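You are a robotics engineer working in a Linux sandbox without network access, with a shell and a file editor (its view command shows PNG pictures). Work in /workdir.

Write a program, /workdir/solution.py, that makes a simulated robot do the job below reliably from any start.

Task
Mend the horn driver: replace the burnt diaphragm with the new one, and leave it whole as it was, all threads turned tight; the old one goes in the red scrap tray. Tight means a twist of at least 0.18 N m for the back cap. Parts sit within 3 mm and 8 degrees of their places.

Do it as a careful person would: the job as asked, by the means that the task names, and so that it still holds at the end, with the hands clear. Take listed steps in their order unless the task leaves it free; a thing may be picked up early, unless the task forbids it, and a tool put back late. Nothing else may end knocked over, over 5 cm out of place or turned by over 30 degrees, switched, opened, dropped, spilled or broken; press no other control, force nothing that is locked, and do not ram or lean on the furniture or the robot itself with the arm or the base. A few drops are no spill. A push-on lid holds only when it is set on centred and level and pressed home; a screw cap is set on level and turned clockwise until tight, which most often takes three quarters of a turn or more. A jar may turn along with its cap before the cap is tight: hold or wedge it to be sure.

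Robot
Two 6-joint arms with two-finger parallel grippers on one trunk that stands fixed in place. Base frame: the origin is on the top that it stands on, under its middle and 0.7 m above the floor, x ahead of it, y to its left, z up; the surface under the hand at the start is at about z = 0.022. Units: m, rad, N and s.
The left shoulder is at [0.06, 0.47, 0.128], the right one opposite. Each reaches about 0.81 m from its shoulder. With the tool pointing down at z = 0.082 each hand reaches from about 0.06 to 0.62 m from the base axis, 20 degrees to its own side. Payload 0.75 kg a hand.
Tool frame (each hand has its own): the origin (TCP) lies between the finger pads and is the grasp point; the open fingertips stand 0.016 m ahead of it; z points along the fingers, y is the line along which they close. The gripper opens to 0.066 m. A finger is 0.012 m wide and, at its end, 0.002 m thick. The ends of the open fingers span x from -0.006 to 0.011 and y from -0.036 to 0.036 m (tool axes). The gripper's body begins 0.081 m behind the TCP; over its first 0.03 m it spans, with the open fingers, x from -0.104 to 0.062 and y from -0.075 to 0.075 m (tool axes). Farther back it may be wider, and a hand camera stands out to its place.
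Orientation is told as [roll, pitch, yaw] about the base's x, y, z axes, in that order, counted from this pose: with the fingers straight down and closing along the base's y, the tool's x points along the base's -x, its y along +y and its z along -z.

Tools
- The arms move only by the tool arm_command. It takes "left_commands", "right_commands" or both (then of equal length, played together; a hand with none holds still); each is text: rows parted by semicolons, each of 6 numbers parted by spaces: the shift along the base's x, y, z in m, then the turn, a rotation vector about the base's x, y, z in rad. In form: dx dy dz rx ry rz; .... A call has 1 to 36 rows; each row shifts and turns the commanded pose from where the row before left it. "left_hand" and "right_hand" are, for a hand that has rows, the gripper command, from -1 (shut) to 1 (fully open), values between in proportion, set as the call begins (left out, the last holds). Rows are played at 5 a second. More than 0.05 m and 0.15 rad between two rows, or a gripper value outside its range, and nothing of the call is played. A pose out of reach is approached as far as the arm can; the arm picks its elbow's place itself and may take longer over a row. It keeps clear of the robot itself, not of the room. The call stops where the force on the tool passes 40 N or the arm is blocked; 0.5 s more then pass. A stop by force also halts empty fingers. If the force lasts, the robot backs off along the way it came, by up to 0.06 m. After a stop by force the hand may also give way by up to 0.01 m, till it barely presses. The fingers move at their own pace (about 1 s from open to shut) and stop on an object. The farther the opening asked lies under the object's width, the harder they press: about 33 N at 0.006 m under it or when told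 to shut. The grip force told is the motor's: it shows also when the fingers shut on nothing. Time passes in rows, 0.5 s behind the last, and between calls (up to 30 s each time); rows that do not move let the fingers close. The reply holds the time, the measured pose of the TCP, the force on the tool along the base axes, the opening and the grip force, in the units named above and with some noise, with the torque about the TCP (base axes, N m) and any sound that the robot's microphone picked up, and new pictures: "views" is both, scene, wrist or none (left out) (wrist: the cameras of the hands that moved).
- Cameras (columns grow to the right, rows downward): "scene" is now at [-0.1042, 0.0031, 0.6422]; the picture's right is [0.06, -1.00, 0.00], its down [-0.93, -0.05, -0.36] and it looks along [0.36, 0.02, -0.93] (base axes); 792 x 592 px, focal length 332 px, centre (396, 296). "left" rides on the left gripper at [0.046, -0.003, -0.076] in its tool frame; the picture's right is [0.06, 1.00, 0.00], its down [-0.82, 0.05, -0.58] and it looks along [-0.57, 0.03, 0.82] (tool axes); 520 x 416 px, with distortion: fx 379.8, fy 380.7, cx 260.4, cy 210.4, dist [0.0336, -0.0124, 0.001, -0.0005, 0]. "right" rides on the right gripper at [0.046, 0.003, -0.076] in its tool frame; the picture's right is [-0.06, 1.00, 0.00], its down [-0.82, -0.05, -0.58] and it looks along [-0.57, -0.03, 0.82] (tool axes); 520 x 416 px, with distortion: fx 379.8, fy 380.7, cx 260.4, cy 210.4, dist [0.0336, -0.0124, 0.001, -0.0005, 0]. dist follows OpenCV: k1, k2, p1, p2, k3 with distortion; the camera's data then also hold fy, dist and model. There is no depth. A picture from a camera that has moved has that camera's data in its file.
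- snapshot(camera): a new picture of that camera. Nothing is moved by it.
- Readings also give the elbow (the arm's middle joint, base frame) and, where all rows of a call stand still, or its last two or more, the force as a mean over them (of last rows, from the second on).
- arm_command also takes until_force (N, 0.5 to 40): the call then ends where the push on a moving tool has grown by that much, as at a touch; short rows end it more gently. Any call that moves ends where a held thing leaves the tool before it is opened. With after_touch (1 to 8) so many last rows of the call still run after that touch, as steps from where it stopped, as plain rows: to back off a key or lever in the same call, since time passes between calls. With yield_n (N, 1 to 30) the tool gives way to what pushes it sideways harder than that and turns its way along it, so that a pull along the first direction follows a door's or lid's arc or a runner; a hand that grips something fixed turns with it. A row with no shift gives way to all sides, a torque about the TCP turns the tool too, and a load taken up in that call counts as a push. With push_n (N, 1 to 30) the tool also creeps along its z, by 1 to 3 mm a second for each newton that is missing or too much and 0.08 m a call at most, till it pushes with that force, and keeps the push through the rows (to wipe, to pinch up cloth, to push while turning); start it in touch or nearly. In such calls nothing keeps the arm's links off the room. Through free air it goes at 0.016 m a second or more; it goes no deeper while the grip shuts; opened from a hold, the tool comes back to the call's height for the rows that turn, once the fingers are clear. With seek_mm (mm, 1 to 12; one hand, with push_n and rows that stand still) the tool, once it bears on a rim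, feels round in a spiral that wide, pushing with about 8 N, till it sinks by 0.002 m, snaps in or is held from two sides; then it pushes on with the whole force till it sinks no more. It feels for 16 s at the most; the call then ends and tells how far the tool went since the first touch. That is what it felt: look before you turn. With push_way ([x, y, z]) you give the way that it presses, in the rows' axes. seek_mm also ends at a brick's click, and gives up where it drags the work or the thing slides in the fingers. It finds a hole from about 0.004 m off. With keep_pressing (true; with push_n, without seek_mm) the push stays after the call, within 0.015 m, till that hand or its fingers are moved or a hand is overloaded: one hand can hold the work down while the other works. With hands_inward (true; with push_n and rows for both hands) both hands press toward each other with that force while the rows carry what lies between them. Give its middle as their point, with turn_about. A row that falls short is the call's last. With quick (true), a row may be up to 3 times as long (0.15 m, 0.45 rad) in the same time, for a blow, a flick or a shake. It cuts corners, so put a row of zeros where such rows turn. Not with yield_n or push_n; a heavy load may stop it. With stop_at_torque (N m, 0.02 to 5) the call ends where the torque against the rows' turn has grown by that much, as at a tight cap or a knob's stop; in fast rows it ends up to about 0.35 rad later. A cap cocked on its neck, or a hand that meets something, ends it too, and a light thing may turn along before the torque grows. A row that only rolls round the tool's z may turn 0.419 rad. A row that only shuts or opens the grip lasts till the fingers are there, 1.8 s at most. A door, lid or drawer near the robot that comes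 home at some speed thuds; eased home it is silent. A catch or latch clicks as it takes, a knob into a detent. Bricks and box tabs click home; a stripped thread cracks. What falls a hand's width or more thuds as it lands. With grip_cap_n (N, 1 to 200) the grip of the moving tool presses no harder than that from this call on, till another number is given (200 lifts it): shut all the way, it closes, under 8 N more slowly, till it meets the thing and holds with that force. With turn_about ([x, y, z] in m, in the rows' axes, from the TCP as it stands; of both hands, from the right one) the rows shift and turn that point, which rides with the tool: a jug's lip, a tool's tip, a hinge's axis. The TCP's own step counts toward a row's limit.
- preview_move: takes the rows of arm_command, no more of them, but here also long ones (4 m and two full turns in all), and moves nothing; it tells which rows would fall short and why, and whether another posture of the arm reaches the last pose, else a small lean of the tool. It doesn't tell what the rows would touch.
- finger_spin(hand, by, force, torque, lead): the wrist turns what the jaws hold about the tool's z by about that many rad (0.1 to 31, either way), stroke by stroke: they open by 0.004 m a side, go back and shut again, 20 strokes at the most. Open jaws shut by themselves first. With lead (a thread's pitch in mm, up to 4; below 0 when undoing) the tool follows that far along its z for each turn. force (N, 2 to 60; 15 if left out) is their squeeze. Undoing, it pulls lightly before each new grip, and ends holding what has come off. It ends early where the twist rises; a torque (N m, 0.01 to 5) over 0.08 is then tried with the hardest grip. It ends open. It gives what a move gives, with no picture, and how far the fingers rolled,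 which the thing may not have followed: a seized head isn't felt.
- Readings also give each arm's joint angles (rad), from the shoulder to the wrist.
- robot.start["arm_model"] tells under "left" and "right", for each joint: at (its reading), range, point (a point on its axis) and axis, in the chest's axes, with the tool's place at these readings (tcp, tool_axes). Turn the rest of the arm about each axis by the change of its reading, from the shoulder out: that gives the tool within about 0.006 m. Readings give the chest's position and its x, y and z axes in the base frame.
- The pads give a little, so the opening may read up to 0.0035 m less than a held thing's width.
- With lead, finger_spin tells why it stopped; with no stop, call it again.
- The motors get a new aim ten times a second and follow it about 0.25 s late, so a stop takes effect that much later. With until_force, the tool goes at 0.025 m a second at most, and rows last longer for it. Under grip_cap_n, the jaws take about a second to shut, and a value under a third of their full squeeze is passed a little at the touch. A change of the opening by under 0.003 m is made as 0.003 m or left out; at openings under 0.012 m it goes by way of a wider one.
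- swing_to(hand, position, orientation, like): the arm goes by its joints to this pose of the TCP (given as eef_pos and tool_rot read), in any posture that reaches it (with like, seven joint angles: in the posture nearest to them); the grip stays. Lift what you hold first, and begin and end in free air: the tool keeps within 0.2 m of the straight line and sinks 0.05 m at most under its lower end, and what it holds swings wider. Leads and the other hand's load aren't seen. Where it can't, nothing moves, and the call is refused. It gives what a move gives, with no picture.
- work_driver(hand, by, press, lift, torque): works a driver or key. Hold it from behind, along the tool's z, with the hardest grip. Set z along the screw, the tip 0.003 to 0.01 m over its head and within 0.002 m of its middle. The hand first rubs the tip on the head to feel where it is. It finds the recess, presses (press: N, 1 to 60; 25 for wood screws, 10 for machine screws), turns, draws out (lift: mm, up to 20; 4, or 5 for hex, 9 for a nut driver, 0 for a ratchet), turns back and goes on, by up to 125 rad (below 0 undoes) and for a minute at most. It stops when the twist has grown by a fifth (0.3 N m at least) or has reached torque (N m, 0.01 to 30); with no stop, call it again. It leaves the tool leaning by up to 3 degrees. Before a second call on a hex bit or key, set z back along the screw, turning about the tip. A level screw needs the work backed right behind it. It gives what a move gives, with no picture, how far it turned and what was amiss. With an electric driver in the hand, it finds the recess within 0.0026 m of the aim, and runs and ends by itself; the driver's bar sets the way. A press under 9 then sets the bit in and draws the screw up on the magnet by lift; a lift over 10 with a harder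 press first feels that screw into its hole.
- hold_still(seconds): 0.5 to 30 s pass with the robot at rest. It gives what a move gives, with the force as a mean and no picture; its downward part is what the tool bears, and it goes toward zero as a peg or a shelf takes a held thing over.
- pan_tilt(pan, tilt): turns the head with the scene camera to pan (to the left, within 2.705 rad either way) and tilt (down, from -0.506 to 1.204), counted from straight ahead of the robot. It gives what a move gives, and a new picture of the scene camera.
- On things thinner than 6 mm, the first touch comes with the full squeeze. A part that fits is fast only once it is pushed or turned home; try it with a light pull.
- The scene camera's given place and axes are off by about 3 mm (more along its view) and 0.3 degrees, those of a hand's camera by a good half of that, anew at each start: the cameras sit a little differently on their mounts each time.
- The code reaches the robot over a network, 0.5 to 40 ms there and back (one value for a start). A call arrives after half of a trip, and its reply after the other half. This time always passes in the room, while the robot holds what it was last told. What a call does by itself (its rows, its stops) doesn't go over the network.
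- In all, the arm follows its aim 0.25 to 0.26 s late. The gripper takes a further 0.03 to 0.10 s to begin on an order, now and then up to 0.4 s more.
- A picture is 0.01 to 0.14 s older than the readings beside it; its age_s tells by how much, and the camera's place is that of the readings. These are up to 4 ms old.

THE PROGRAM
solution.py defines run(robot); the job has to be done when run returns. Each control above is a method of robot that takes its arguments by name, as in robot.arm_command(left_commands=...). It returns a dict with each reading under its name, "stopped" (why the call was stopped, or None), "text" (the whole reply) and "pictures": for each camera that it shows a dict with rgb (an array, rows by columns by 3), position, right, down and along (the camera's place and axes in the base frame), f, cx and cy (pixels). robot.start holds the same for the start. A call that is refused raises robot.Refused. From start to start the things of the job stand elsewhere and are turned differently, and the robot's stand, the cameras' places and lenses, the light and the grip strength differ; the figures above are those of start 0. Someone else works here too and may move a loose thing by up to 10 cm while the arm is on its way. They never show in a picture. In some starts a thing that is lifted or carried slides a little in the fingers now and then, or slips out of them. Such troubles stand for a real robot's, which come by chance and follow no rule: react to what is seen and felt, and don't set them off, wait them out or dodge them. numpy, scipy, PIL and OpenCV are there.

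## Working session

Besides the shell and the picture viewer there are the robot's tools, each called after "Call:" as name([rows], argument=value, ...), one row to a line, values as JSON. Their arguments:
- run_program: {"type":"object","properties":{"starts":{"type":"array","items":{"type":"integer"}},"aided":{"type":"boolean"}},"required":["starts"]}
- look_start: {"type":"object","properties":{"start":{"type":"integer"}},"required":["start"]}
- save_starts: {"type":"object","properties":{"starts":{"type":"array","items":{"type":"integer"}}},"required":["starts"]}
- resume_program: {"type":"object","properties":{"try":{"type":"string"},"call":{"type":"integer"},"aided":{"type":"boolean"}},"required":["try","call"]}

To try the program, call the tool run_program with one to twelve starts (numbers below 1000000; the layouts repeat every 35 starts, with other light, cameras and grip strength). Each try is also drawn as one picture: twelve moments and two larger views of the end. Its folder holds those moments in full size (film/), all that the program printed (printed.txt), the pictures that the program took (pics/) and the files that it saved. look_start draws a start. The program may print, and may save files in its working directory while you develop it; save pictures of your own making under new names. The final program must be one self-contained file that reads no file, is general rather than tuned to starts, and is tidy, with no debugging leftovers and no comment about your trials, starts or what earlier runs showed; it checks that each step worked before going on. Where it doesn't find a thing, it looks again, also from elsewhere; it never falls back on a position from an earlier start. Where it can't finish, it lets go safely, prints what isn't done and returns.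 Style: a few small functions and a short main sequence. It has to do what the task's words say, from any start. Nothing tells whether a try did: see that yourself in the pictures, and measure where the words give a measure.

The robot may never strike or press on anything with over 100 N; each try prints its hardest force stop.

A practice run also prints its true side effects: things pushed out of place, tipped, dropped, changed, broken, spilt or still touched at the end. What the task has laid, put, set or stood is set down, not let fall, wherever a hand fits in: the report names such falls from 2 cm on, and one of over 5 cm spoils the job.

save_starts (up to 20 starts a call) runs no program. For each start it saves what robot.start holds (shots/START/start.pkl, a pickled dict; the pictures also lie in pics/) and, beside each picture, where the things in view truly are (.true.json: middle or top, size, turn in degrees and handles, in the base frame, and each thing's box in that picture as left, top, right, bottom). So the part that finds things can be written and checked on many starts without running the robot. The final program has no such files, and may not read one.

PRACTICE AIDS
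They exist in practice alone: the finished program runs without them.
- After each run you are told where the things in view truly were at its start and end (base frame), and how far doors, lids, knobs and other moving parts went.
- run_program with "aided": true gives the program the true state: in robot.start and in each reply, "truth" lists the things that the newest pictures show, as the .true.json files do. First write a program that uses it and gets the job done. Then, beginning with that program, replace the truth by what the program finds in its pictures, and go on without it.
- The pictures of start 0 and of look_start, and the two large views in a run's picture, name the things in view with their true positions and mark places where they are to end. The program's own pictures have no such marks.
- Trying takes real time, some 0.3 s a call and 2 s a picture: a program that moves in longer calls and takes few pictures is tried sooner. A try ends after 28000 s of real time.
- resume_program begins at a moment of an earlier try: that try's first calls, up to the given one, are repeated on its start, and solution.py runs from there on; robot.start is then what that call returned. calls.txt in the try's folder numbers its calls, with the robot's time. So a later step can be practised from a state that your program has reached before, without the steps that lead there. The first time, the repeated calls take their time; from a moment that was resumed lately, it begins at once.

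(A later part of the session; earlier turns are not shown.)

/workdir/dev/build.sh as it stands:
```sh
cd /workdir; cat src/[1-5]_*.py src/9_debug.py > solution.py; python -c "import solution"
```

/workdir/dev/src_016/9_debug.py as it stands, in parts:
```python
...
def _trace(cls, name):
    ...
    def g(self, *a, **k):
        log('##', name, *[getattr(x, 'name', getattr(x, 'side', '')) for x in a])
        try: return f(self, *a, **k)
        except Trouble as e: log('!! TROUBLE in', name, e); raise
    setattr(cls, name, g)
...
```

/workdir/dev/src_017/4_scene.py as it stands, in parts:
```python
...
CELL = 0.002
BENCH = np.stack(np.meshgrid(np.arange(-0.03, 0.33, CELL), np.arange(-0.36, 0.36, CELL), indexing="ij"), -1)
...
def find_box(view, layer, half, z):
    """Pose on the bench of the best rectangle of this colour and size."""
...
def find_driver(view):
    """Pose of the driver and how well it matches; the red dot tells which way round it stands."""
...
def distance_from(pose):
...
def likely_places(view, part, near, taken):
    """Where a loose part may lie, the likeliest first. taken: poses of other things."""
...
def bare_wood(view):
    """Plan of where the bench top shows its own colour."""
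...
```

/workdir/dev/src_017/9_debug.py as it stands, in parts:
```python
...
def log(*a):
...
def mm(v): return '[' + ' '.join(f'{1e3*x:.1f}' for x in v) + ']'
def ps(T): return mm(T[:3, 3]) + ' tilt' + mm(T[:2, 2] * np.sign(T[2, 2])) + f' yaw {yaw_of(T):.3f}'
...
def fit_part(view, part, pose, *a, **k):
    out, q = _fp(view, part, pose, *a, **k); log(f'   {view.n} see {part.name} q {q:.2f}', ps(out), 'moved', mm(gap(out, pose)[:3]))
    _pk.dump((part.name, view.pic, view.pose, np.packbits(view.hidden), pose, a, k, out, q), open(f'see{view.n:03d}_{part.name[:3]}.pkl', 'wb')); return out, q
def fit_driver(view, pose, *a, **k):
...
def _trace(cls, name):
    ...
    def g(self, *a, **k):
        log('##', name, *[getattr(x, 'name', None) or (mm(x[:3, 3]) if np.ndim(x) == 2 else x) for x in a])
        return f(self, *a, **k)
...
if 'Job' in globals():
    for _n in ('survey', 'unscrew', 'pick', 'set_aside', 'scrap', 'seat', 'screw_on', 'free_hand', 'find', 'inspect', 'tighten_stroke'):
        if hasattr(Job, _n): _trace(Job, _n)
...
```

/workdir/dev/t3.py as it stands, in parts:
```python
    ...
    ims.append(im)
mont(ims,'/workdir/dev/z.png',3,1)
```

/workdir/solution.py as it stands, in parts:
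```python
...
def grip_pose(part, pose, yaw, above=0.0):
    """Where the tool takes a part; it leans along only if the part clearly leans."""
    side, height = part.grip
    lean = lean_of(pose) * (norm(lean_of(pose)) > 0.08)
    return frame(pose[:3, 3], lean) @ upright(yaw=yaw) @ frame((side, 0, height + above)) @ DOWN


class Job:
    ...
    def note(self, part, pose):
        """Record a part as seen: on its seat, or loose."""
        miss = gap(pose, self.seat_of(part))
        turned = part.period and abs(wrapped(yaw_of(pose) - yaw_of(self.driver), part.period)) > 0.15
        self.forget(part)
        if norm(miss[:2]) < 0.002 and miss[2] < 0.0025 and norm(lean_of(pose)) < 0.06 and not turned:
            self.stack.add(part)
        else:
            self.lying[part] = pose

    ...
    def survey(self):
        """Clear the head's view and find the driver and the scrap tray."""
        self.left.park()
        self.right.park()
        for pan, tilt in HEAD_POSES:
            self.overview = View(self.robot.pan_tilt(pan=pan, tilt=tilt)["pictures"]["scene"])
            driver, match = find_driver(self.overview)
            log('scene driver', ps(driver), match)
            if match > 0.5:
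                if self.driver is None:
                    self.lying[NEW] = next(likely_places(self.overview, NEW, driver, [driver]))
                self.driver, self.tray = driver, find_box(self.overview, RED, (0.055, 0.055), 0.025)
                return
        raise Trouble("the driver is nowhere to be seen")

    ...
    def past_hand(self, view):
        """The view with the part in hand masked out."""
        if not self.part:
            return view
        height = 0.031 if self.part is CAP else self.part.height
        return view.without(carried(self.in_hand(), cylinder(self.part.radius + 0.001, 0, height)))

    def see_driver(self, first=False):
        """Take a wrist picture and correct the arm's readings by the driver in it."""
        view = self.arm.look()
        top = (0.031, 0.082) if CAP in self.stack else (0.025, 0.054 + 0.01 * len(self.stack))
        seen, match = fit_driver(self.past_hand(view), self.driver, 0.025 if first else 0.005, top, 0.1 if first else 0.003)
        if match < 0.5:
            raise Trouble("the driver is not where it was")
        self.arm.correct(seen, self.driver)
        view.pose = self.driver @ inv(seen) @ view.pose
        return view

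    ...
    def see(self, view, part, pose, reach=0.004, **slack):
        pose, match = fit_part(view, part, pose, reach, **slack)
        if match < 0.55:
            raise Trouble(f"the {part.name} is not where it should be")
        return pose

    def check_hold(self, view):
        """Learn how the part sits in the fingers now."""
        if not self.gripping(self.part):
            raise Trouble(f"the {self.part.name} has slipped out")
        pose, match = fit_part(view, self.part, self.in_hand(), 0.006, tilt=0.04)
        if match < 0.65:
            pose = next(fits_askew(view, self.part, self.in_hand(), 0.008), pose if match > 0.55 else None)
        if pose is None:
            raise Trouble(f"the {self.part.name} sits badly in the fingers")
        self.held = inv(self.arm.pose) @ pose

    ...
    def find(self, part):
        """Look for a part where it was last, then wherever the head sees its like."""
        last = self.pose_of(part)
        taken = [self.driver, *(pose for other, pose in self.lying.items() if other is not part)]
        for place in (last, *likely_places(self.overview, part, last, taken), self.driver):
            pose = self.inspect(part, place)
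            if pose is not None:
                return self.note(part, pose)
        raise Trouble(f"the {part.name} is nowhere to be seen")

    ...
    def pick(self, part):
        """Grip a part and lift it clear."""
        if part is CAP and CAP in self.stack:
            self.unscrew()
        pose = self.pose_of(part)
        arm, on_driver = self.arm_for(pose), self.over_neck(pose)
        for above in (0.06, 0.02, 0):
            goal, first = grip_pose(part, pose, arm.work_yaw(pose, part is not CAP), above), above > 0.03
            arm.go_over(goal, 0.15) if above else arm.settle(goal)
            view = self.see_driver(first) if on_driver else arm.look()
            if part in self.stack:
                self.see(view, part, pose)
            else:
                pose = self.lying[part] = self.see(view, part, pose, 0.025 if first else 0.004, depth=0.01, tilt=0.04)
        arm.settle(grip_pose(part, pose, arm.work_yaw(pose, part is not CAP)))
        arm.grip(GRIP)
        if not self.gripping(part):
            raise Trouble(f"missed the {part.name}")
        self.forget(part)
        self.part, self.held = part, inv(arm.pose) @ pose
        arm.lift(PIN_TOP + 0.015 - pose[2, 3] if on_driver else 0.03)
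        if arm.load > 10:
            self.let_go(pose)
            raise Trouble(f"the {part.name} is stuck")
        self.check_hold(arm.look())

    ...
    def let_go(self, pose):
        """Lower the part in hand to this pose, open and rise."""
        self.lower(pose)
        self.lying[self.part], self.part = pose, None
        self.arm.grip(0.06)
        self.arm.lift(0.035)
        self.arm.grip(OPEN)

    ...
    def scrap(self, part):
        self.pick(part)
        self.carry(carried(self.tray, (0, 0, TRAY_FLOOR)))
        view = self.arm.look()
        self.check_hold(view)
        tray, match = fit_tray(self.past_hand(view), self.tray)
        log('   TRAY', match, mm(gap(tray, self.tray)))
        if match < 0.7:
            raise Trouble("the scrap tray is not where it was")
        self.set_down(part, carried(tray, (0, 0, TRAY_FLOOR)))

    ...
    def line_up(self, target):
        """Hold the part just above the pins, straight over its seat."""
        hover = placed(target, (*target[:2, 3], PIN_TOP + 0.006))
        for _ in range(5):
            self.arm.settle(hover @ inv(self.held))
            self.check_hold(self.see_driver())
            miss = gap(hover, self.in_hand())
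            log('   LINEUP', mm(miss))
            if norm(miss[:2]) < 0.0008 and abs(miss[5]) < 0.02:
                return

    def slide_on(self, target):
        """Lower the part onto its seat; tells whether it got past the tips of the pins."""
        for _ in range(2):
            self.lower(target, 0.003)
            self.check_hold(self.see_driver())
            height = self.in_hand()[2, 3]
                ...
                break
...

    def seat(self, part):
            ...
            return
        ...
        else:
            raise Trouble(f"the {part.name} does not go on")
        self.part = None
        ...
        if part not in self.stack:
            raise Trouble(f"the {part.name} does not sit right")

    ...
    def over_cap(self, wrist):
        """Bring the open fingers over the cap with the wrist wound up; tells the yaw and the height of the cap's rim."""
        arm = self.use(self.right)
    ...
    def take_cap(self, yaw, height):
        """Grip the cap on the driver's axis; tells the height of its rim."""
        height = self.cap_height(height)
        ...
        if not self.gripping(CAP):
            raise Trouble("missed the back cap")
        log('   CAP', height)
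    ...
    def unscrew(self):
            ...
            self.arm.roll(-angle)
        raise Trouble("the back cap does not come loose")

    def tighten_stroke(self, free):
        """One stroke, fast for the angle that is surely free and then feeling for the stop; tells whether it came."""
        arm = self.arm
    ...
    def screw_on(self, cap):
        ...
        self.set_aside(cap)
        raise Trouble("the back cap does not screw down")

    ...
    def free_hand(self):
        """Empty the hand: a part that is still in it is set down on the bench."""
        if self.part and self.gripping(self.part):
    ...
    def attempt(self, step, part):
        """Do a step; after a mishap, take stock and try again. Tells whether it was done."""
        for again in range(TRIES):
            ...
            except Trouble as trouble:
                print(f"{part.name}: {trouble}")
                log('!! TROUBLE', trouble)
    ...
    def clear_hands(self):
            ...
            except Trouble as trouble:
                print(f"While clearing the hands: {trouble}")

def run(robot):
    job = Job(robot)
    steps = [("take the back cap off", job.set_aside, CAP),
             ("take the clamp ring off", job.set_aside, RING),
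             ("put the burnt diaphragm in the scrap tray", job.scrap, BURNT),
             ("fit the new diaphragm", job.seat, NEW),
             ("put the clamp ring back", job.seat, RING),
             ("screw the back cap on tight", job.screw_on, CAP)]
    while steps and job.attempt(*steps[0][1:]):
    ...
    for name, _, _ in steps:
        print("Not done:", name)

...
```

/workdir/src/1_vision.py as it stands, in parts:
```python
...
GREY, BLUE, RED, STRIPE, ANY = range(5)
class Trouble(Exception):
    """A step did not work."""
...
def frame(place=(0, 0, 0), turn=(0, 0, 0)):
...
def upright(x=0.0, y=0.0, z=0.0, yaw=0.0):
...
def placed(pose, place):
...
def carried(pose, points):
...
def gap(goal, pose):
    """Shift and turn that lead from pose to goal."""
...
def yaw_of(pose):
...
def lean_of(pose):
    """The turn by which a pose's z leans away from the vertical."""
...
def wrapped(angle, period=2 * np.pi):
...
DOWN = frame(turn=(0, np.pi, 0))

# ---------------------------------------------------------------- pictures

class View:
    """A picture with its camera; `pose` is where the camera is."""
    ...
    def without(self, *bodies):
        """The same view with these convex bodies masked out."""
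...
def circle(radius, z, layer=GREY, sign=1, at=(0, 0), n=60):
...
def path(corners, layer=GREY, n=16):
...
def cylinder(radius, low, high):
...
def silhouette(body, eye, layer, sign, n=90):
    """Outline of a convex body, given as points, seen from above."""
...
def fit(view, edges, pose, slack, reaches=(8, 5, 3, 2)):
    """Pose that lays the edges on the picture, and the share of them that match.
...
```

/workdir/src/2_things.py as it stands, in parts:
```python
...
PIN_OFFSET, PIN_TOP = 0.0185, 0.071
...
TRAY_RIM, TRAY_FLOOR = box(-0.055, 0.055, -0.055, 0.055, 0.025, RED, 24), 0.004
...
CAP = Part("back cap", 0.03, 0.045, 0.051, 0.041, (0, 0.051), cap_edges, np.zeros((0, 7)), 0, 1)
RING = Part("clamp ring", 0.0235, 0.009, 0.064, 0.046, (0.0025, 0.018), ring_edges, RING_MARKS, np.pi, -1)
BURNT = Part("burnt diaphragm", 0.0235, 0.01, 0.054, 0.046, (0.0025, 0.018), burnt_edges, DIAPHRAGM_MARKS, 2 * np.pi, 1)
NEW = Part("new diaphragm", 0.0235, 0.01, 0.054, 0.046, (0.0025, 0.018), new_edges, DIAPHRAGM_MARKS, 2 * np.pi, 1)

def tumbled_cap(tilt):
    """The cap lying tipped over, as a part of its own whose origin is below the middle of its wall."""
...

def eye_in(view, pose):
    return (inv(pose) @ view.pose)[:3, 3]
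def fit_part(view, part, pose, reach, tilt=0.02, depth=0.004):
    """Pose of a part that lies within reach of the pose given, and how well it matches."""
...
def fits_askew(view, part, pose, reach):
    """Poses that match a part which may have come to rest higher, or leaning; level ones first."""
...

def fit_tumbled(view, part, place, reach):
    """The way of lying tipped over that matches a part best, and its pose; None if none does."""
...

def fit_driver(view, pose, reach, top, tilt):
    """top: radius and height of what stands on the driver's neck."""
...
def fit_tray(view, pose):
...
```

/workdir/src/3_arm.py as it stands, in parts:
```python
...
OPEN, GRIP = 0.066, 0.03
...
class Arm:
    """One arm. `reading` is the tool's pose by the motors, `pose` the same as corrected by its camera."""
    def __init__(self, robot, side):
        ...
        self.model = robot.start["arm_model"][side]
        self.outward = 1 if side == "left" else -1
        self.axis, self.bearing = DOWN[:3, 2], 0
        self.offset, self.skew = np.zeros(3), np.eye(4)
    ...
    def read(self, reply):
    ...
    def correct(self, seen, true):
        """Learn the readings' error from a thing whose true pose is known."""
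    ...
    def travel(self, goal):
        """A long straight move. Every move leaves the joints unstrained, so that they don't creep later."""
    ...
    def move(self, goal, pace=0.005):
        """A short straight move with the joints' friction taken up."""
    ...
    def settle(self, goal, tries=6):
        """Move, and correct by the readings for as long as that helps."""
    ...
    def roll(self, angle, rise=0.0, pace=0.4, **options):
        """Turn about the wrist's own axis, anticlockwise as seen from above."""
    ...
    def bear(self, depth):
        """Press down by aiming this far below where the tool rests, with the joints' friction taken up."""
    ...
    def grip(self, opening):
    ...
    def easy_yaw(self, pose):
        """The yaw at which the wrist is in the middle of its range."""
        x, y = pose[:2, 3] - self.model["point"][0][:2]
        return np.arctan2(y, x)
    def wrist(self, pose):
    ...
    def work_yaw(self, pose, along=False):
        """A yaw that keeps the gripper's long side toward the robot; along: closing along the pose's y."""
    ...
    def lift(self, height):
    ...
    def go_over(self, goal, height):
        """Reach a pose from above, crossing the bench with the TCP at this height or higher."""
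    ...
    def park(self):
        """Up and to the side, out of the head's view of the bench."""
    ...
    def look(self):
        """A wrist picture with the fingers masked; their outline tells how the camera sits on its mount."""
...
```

```bash
cd /workdir; cat > src/5_job.py <<'E'


# ---------------------------------------------------------------- the job

LEAD = 0.002 / (2 * np.pi)      # the cap's thread, m per rad
STROKE = 5.2                    # what the wrist turns in one grip, rad
CAP_HOME = 0.045                # height of the cap's rim when it is screwed down
TIGHT = 0.25                    # twist from which on the cap counts as tight, N m
HEAD_POSES = (0.0, 1.2), (0.2, 1.1), (-0.2, 1.1)
TRIES = 5


def grip_pose(part, pose, yaw, above=0.0):
    """Where the tool takes a part; it leans along only if the part clearly leans."""
    side, height = part.grip
    lean = lean_of(pose) * (norm(lean_of(pose)) > 0.08)
    return frame(pose[:3, 3], lean) @ upright(yaw=yaw) @ frame((side, 0, height + above)) @ DOWN


class Job:
    def __init__(self, robot):
        self.robot = robot
        self.left, self.right = Arm(robot, "left"), Arm(robot, "right")
        self.arm = self.right               # the arm at work; the other one is parked
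        self.overview = self.wood = self.driver = self.tray = None
        self.stack = {BURNT, RING, CAP}     # parts that sit on the driver
        self.screwed = True                 # whether the cap is on its thread
        self.lying = {}                     # poses of the loose parts, by name
        self.part = self.held = None        # the part in hand and its pose in the tool's frame

    # -- what is where

    def seat_of(self, part):
        return self.driver @ upright(z=part.seat)

    def pose_of(self, part):
        return self.seat_of(part) if part in self.stack else self.lying[part.name]

    def others(self, part):
        return [pose for name, pose in self.lying.items() if name != part.name]

    def in_hand(self):
        return self.arm.pose @ self.held

    def over_neck(self, pose):
        return norm(gap(pose, self.driver)[:2]) < 0.03

    def forget(self, part):
        self.stack.discard(part)
        self.lying.pop(part.name, None)

    def note(self, part, pose):
        """Record a part as seen: on its seat, or loose."""
        miss = gap(pose, self.seat_of(part))
        turned = part.period and abs(wrapped(yaw_of(pose) - yaw_of(self.driver), part.period)) > 0.15
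        self.forget(part)
        if norm(miss[:2]) < 0.002 and miss[2] < 0.0025 and norm(lean_of(pose)) < 0.06 and not turned:
            self.stack.add(part)
        else:
            self.lying[part.name] = pose

    def gripping(self, part):
        return abs(self.arm.width - part.width) < 0.004

    def free_spot(self):
        """A roomy place on the bench, beyond the driver if there is one."""
        free = self.wood & (distance_from(self.tray) > 0.065)
        for pose in self.lying.values():
            free &= distance_from(pose) > CAP.radius
        room = np.minimum(distance_transform_edt(np.pad(free, 1))[1:-1, 1:-1] * CELL, 0.058)
        wish = upright(self.driver[0, 3] + 0.1, -0.09 if self.arm is self.right else 0)
        return np.r_[BENCH.reshape(-1, 2)[(room - 0.1 * distance_from(wish)).argmax()], 0]

    # -- looking

    def survey(self):
        """Clear the head's view and find the driver and the scrap tray."""
        self.left.park()
        self.right.park()
        for pan, tilt in HEAD_POSES:
            self.overview = View(self.robot.pan_tilt(pan=pan, tilt=tilt)["pictures"]["scene"])
            driver, match = find_driver(self.overview)
            log('scene driver', ps(driver), match)
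            if match > 0.5:
                if self.driver is None:
                    self.wood = bare_wood(self.overview)
                    self.lying[NEW.name] = next(likely_places(self.overview, NEW, driver, [driver]))
                self.driver, self.tray = driver, find_box(self.overview, RED, (0.055, 0.055), 0.025)
                return
        raise Trouble("the driver is nowhere to be seen")

    def use(self, arm):
        (self.right if arm is self.left else self.left).park()
        self.arm = arm
        return arm

    def arm_for(self, pose):
        return self.use(self.right if norm(pose[:2, 3] - self.right.shoulder) < 0.55 else self.left)

    def past_hand(self, view):
        """The view with the part in hand masked out."""
        if not self.part:
            return view
        height = 0.031 if self.part is CAP else self.part.height
        return view.without(carried(self.in_hand(), cylinder(self.part.radius + 0.001, 0, height)))

    def see_driver(self, first=False):
        """Take a wrist picture and correct the arm's readings by the driver in it."""
        view = self.arm.look()
        top = (0.031, 0.082) if CAP in self.stack else (0.025, 0.054 + 0.01 * len(self.stack))
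        seen, match = fit_driver(self.past_hand(view), self.driver, 0.025 if first else 0.005, top, 0.1 if first else 0.003)
        if match < 0.5:
            raise Trouble("the driver is not where it was")
        self.arm.correct(seen, self.driver)
        view.pose = self.driver @ inv(seen) @ view.pose
        return view

    def over_driver(self):
        self.arm.go_over(upright(*self.driver[:2, 3], 0.165, self.arm.easy_yaw(self.driver)) @ DOWN, 0.16)
        return self.see_driver(first=True)

    def see(self, view, part, pose, reach=0.004, **slack):
        pose, match = fit_part(view, part, pose, reach, **slack)
        if match < 0.55:
            raise Trouble(f"the {part.name} is not where it should be")
        return pose

    def check_hold(self, view):
        """Learn how the part sits in the fingers now."""
        if not self.gripping(self.part):
            raise Trouble(f"the {self.part.name} has slipped out")
        pose, match = fit_part(view, self.part, self.in_hand(), 0.006, tilt=0.04)
        if match < 0.65:
            pose = next(fits_askew(view, self.part, self.in_hand(), 0.008), pose if match > 0.55 else None)
        if pose is None:
            raise Trouble(f"the {self.part.name} sits badly in the fingers")
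        self.held = inv(self.arm.pose) @ pose

    def sightings(self, part, place):
        """Look down on a place from the wrist; gives the ways and poses in which the part may lie there."""
        arm = self.arm_for(place)
        if self.over_neck(place):
            view, guess = self.over_driver(), self.seat_of(part)
        else:
            x, y = gap(place, self.driver)[:2]
            guess = upright(*place[:2, 3], 0.002, np.arctan2(y, x))
            arm.go_over(upright(*place[:2, 3], 0.15, arm.work_yaw(place)) @ frame((-0.04, 0, 0)) @ DOWN, 0.16)
            view = arm.look()
        for pose in fits_askew(view, part, guess, 0.035):
            yield part, pose
        yield from fits_tumbled(view, part, guess, 0.035)

    def find(self, part):
        """Look for a part where it was last, then wherever the head sees its like; tells how it lies."""
        last, others = self.pose_of(part), self.others(part)
        for place in (last, *likely_places(self.overview, part, last, [self.driver, *others]), self.driver):
            for found, pose in self.sightings(part, place):
                buried = self.over_neck(pose) and pose[2, 3] < part.seat - part.height / 3
                if not buried and all(norm(gap(pose, other)[:2]) > 0.02 for other in others):
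                    self.forget(part)
                    self.note(found, pose)
                    return found
        raise Trouble(f"the {part.name} is nowhere to be seen")

    # -- taking and setting down

    def reach_for(self, part):
        """Bring the open fingers round a part by sight; tells the part's pose."""
        pose = self.pose_of(part)
        arm, on_driver = self.arm_for(pose), self.over_neck(pose)
        for above in (0.06, 0.02, 0):
            goal, first = grip_pose(part, pose, arm.work_yaw(pose, part is not CAP), above), above > 0.03
            arm.go_over(goal, 0.15) if above else arm.settle(goal)
            view = self.see_driver(first) if on_driver else arm.look()
            if part in self.stack:
                self.see(view, part, pose)
            else:
                pose = self.lying[part.name] = self.see(view, part, pose, 0.025 if first else 0.004, depth=0.01, tilt=0.04)
        arm.settle(grip_pose(part, pose, arm.work_yaw(pose, part is not CAP)))
        return pose

    def take(self, part, pose):
        self.arm.grip(GRIP)
        if not self.gripping(part):
            raise Trouble(f"missed the {part.name}")
        self.forget(part)
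        self.part, self.held = part, inv(self.arm.pose) @ pose

    def pick(self, part):
        """Grip a part and lift it clear; on the driver, a light pull first tells whether it is free."""
        if part is CAP and self.screwed:
            self.unscrew()
        pose = self.reach_for(part)
        self.take(part, pose)
        for height in (0.008, PIN_TOP + 0.007 - pose[2, 3]) if self.over_neck(pose) else (0.03,):
            self.arm.lift(height)
            if self.arm.load > 10:
                self.screwed = part is CAP and self.over_neck(pose)
                self.let_go(pose)
                raise Trouble(f"the {part.name} is stuck")
        self.check_hold(self.arm.look())

    def carry(self, place):
        """Bring the part in hand, level, to just above a place; a tumbled one is laid along the bench."""
        turn = np.pi / 2 if self.part.tilt else self.arm.work_yaw(frame(place)) + yaw_of(self.in_hand()) - self.arm.yaw()
        goal = upright(*(place + (0, 0, 0.03)), turn) @ inv(self.held)
        self.arm.go_over(goal, PIN_TOP + 0.018 + goal[2, 3] - place[2] - 0.03)

    def lower(self, pose, pace=0.005):
        self.arm.move(frame((0, 0, -0.001)) @ pose @ inv(self.held), pace)

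    def let_go(self, pose):
        """Lower the part in hand to this pose, open and rise."""
        self.lower(pose)
        self.arm.grip(min(self.part.width + 0.014, OPEN))
        self.lying[self.part.name], self.part = pose, None
        self.arm.lift(0.035)
        self.arm.grip(OPEN)

    def set_down(self, part, place):
        self.let_go(upright(*place, yaw_of(self.in_hand())))
        self.lying[part.name] = self.see(self.arm.look(), part, self.lying[part.name], 0.01, depth=0.01, tilt=0.04)

    def set_aside(self, part):
        self.pick(part)
        spot = self.free_spot()
        self.carry(spot)
        self.check_hold(self.arm.look())
        self.set_down(part, spot)

    def scrap(self, part):
        self.pick(part)
        self.carry(carried(self.tray, (0, 0, TRAY_FLOOR)))
        view = self.arm.look()
        self.check_hold(view)
        tray, match = fit_tray(self.past_hand(view), self.tray)
        log('   TRAY', match, mm(gap(tray, self.tray)))
        if match < 0.7:
            raise Trouble("the scrap tray is not where it was")
        self.set_down(part, carried(tray, (0, 0, TRAY_FLOOR)))

    # -- putting together

    def line_up(self, target):
        """Hold the part just above the pins, straight over its seat."""
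        hover = placed(target, (*target[:2, 3], PIN_TOP + 0.006))
        for _ in range(5):
            self.arm.settle(hover @ inv(self.held))
            self.check_hold(self.see_driver())
            miss = gap(hover, self.in_hand())
            log('   LINEUP', mm(miss))
            if norm(miss[:2]) < 0.0008 and abs(miss[5]) < 0.02:
                return

    def slide_on(self, target):
        """Lower the part onto its seat; tells whether it got past the tips of the pins."""
        for _ in range(2):
            self.lower(target, 0.003)
            self.check_hold(self.see_driver())
            height = self.in_hand()[2, 3]
            log('   DOWN', mm(gap(target, self.in_hand())))
            if not target[2, 3] + 0.002 < height < PIN_TOP - 0.002:
                break
        return height < PIN_TOP - 0.002

    def seat(self, part):
        self.pick(part)
        arm = self.arm
        turn = arm.work_yaw(self.driver) + yaw_of(self.in_hand()) - arm.yaw()
        if part.period:
            turn += wrapped(yaw_of(self.driver) - turn, part.period)
        target = upright(*self.driver[:2, 3], part.seat, turn)
        arm.go_over(upright(*self.driver[:2, 3], 0.1, turn) @ inv(self.held), 0.12)
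        self.check_hold(self.see_driver(first=True))
        for _ in range(4):
            self.line_up(target)
            if self.slide_on(target):
                break
            arm.lift(0.012)
        else:
            raise Trouble(f"the {part.name} does not go on")
        self.part = None
        self.stack.add(part)
        arm.grip(OPEN)
        arm.lift(0.025)
        pose = self.see(self.see_driver(), part, target, tilt=0.05)
        log('   SEATED', mm(gap(target, pose)))
        self.note(part, pose)
        if part not in self.stack:
            raise Trouble(f"the {part.name} does not sit right")

    # -- the thread

    def cap_height(self, guess):
        return self.see(self.see_driver(), CAP, self.driver @ upright(z=guess))[2, 3]

    def over_cap(self, wrist):
        """Bring the open fingers over the cap with the wrist wound up; tells the yaw and the height of the cap's rim."""
        arm = self.use(self.right)
        height = self.see(self.over_driver(), CAP, self.driver @ upright(z=(CAP_HOME + CAP.seat) / 2))[2, 3]
        arm.roll(wrist)
        yaw = arm.yaw()
        arm.settle(grip_pose(CAP, self.driver @ upright(z=height), yaw, 0.025), 3)
        return yaw, height

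    def take_cap(self, yaw, height):
        """Grip the cap on the driver's axis; tells the height of its rim."""
        height = self.cap_height(height)
        self.arm.settle(grip_pose(CAP, self.driver @ upright(z=height), yaw))
        self.arm.grip(GRIP)
        if not self.gripping(CAP):
            raise Trouble("missed the back cap")
        log('   CAP', height)
        return height

    def unscrew(self):
        """Turn the cap, stroke by stroke, until its height tells that the thread has run out."""
        arm = self.use(self.right)
        yaw, height = self.over_cap(-STROKE / 2)
        for _ in range(8):
            height = self.take_cap(yaw, height)
            to_go = (CAP.seat - height) / LEAD
            arm.roll(np.clip(to_go + 2, 1, STROKE))
            arm.grip(OPEN)
            if to_go < STROKE - 1:
                self.screwed = False
                return arm.lift(0.02)
            arm.roll(-STROKE)
        raise Trouble("the back cap does not come loose")

    def tighten_stroke(self, free):
        """One stroke, fast for the angle that is surely free and then feeling for the stop; tells whether it came."""
        arm = self.arm
        arm.bear(0.002)
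        if free > 0.3:
            arm.roll(-free, -free * LEAD, stop_at_torque=0.3)
        for _ in range(70):
            if arm.torque > TIGHT or arm.wrist(arm.pose) < 0.15 - STROKE / 2:
                break
            arm.roll(-0.12 if arm.torque < TIGHT / 2 else -0.05)
        tight = arm.torque > TIGHT
        if tight and arm.torque < TIGHT + 0.15:
            arm.roll(-0.06)
        arm.bear(0)
        arm.grip(OPEN)
        return tight

    def screw_on(self, cap):
        if not self.screwed:
            self.seat(cap)
        yaw, height = self.over_cap(STROKE / 2)
        for _ in range(7):
            height = self.take_cap(yaw, height)
            self.screwed = height < CAP.seat - 0.001
            if self.tighten_stroke(min((height - CAP_HOME) / LEAD - 1.5, STROKE)):
                if self.cap_height(height) < CAP_HOME + 0.0015:
                    return
                break
            self.arm.roll(STROKE / 2 - self.arm.wrist(self.arm.pose))
        self.set_aside(cap)
        raise Trouble("the back cap does not screw down")

    # -- when something goes wrong

    def turn_up(self, part):
        """A quarter turn of a tumbled part: it is taken with the tool leaning one way and set down leaning the other."""
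        self.set_aside(part)
        if self.arm is self.left:
            self.set_aside(part)
        pose, arm = self.reach_for(part), self.arm

        def lean(pitch, tilt, above):
            middle = upright(*pose[:2, 3], pose[2, 3] + cap_middle(tilt) - cap_middle(part.tilt) + above, yaw_of(pose))
            return middle @ upright(z=cap_middle(part.tilt)) @ frame(turn=(0, pitch, 0)) @ upright(z=0.008) @ DOWN

        arm.travel(lean(0.7, part.tilt, 0.005))
        arm.settle(lean(0.7, part.tilt, 0))
        self.take(part, pose)
        arm.lift(0.02)
        turned = part.tilt - np.pi / 2
        arm.travel(lean(0.7 - np.pi / 2, turned, 0.02))
        arm.settle(lean(0.7 - np.pi / 2, turned, 0.005), 2)
        arm.move(lean(0.7 - np.pi / 2, turned, -0.001))
        self.lying[part.name], self.part = pose, None
        arm.grip(OPEN)
        arm.travel(lean(0, turned, 0.015))
        arm.lift(0.05)

    def regain(self, part):
        """Find a part again after a mishap, and stand it up if it has tumbled."""
        self.arm_for(self.pose_of(part))
        self.over_driver()
        for _ in range(4):
            found = self.find(part)
            if found is part:
                return
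            self.turn_up(found)
        raise Trouble(f"the {part.name} does not come upright")

    def free_hand(self):
        """Empty the hand: a part that is still in it is set down on the bench."""
        if self.part and self.gripping(self.part):
            spot = self.free_spot()
            self.carry(spot)
            self.let_go(upright(*spot, yaw_of(self.in_hand())))
        elif self.part:
            self.lying[self.part.name], self.part = self.in_hand(), None
        self.arm.grip(OPEN)

    def attempt(self, step, part):
        """Do a step; after a mishap, take stock and try again. Tells whether it was done."""
        for again in range(TRIES):
            try:
                if again or self.driver is None:
                    self.free_hand()
                    self.survey()
                if again:
                    self.regain(part)
                step(part)
                return True
            except Trouble as trouble:
                print(f"{part.name}: {trouble}")
                log('!! TROUBLE', trouble)
        return False

    def clear_hands(self):
        for step in (self.free_hand, self.left.park, self.right.park):
            try:
                step()
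            except Trouble as trouble:
                print(f"While clearing the hands: {trouble}")


def run(robot):
    job = Job(robot)
    steps = [("take the back cap off", job.set_aside, CAP),
             ("take the clamp ring off", job.set_aside, RING),
             ("put the burnt diaphragm in the scrap tray", job.scrap, BURNT),
             ("fit the new diaphragm", job.seat, NEW),
             ("put the clamp ring back", job.seat, RING),
             ("screw the back cap on tight", job.screw_on, CAP)]
    while steps and job.attempt(*steps[0][1:]):
        print("Done:", steps.pop(0)[0])
    job.clear_hands()
    for name, _, _ in steps:
        print("Not done:", name)
E
cat > dev/sub.py <<'E'
V,T,A,S,J,D=[f'/workdir/src/{n}' for n in ('1_vision.py','2_things.py','3_arm.py','4_scene.py','5_job.py','9_debug.py')]
def sub(f, a, b):
    s=open(f).read(); assert s.count(a)==1, (f,a,s.count(a))
    open(f,'w').write(s.replace(a,b))
def cut(f, a, z, b):
    s=open(f).read(); i=s.index(a); j=s.index(z,i+1)
    open(f,'w').write(s[:i]+b+s[j:])
E
python - <<'E'
import sys; sys.path.insert(0,'/workdir/dev')
from sub import *
cut(T,'def tumbled_cap','def eye_in','''def cap_body(tilt):
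    """Points on the hull of the cap when it is tipped over, about the middle of its wall."""
    hull = np.vstack([cylinder(0.03, 0, 0.031), circle(0.0205, 0.045)])
    return carried(frame(turn=(0, tilt, 0)) @ upright(z=-0.0155), hull)


def cap_middle(tilt):
    return -cap_body(tilt)[:, 2].min()


def tumbled_cap(tilt):
    """The cap lying tipped over, as a part of its own that is gripped across its wall."""
    body = cap_body(tilt) + (0, 0, cap_middle(tilt))
    mouth = [circle(0.0277, 0.045, GREY, -1)] * (tilt == np.pi)
    return replace(CAP, width=0.06, grip=(0, cap_middle(tilt) + 0.008), tilt=tilt,
                   edges=lambda eye: np.vstack([silhouette(body, eye, BLUE, 1), *mouth]))


TUMBLED = {CAP: [tumbled_cap(tilt) for tilt in (np.pi, 2.17, np.pi / 2)]}


''')
cut(T,'def fit_tumbled','def fit_driver','''def fits_tumbled(view, part, place, reach):
    """Ways of lying tipped over, with their poses, that match a part; the best first."""
    fits = []
    for lying in TUMBLED.get(part, []):
        for yaw in np.arange(12 if lying.tilt < np.pi else 1) * np.pi / 6:
            pose = fit_part(view, lying, place @ upright(yaw=yaw), reach, 0.01)[0]
            fits.append((lying, *fit_part(view, lying, pose, 0.002, 0.01)))
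    return [(lying, pose) for lying, pose, match in sorted(fits, key=lambda fit: -fit[2]) if match > 0.7]


''')
sub(A,'''        self.outward = 1 if side == "left" else -1
''','''        self.shoulder, self.outward = np.array(self.model["point"][0][:2]), 1 if side == "left" else -1
''')
sub(A,'pose[:2, 3] - self.model["point"][0][:2]','pose[:2, 3] - self.shoulder')
sub(D,"'free_hand', 'find', 'inspect', 'tighten_stroke')","'free_hand', 'find', 'sightings', 'tighten_stroke', 'turn_up', 'regain')")
sub(D,"getattr(x, 'name', None) or","(x.name + f' {x.tilt:.2f}' * (x.tilt > 0) if hasattr(x, 'name') else None) or")
sub(D,"""log(f'   {view.n} see {part.name} q {q:.2f}', ps(out), 'moved', mm(gap(out, pose)[:3]))""","""log(f'   {view.n} see {part.name}{part.tilt or ""} q {q:.2f}', ps(out), 'moved', mm(gap(out, pose)[:3]))""")
sub(D,"_pk.dump((part.name, view.pic,","_pk.dump((part.name + str(part.tilt or ''), view.pic,")
E
sh dev/build.sh; grep -n 'TUMBLED\|fits_tumbled' solution.py | head
```

```text
322:TUMBLED = {CAP: [tumbled_cap(tilt) for tilt in (np.pi, 2.17, np.pi / 2)]}
349:def fits_tumbled(view, part, place, reach):
352:    for lying in TUMBLED.get(part, []):
749:        yield from fits_tumbled(view, part, guess, 0.035)
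```

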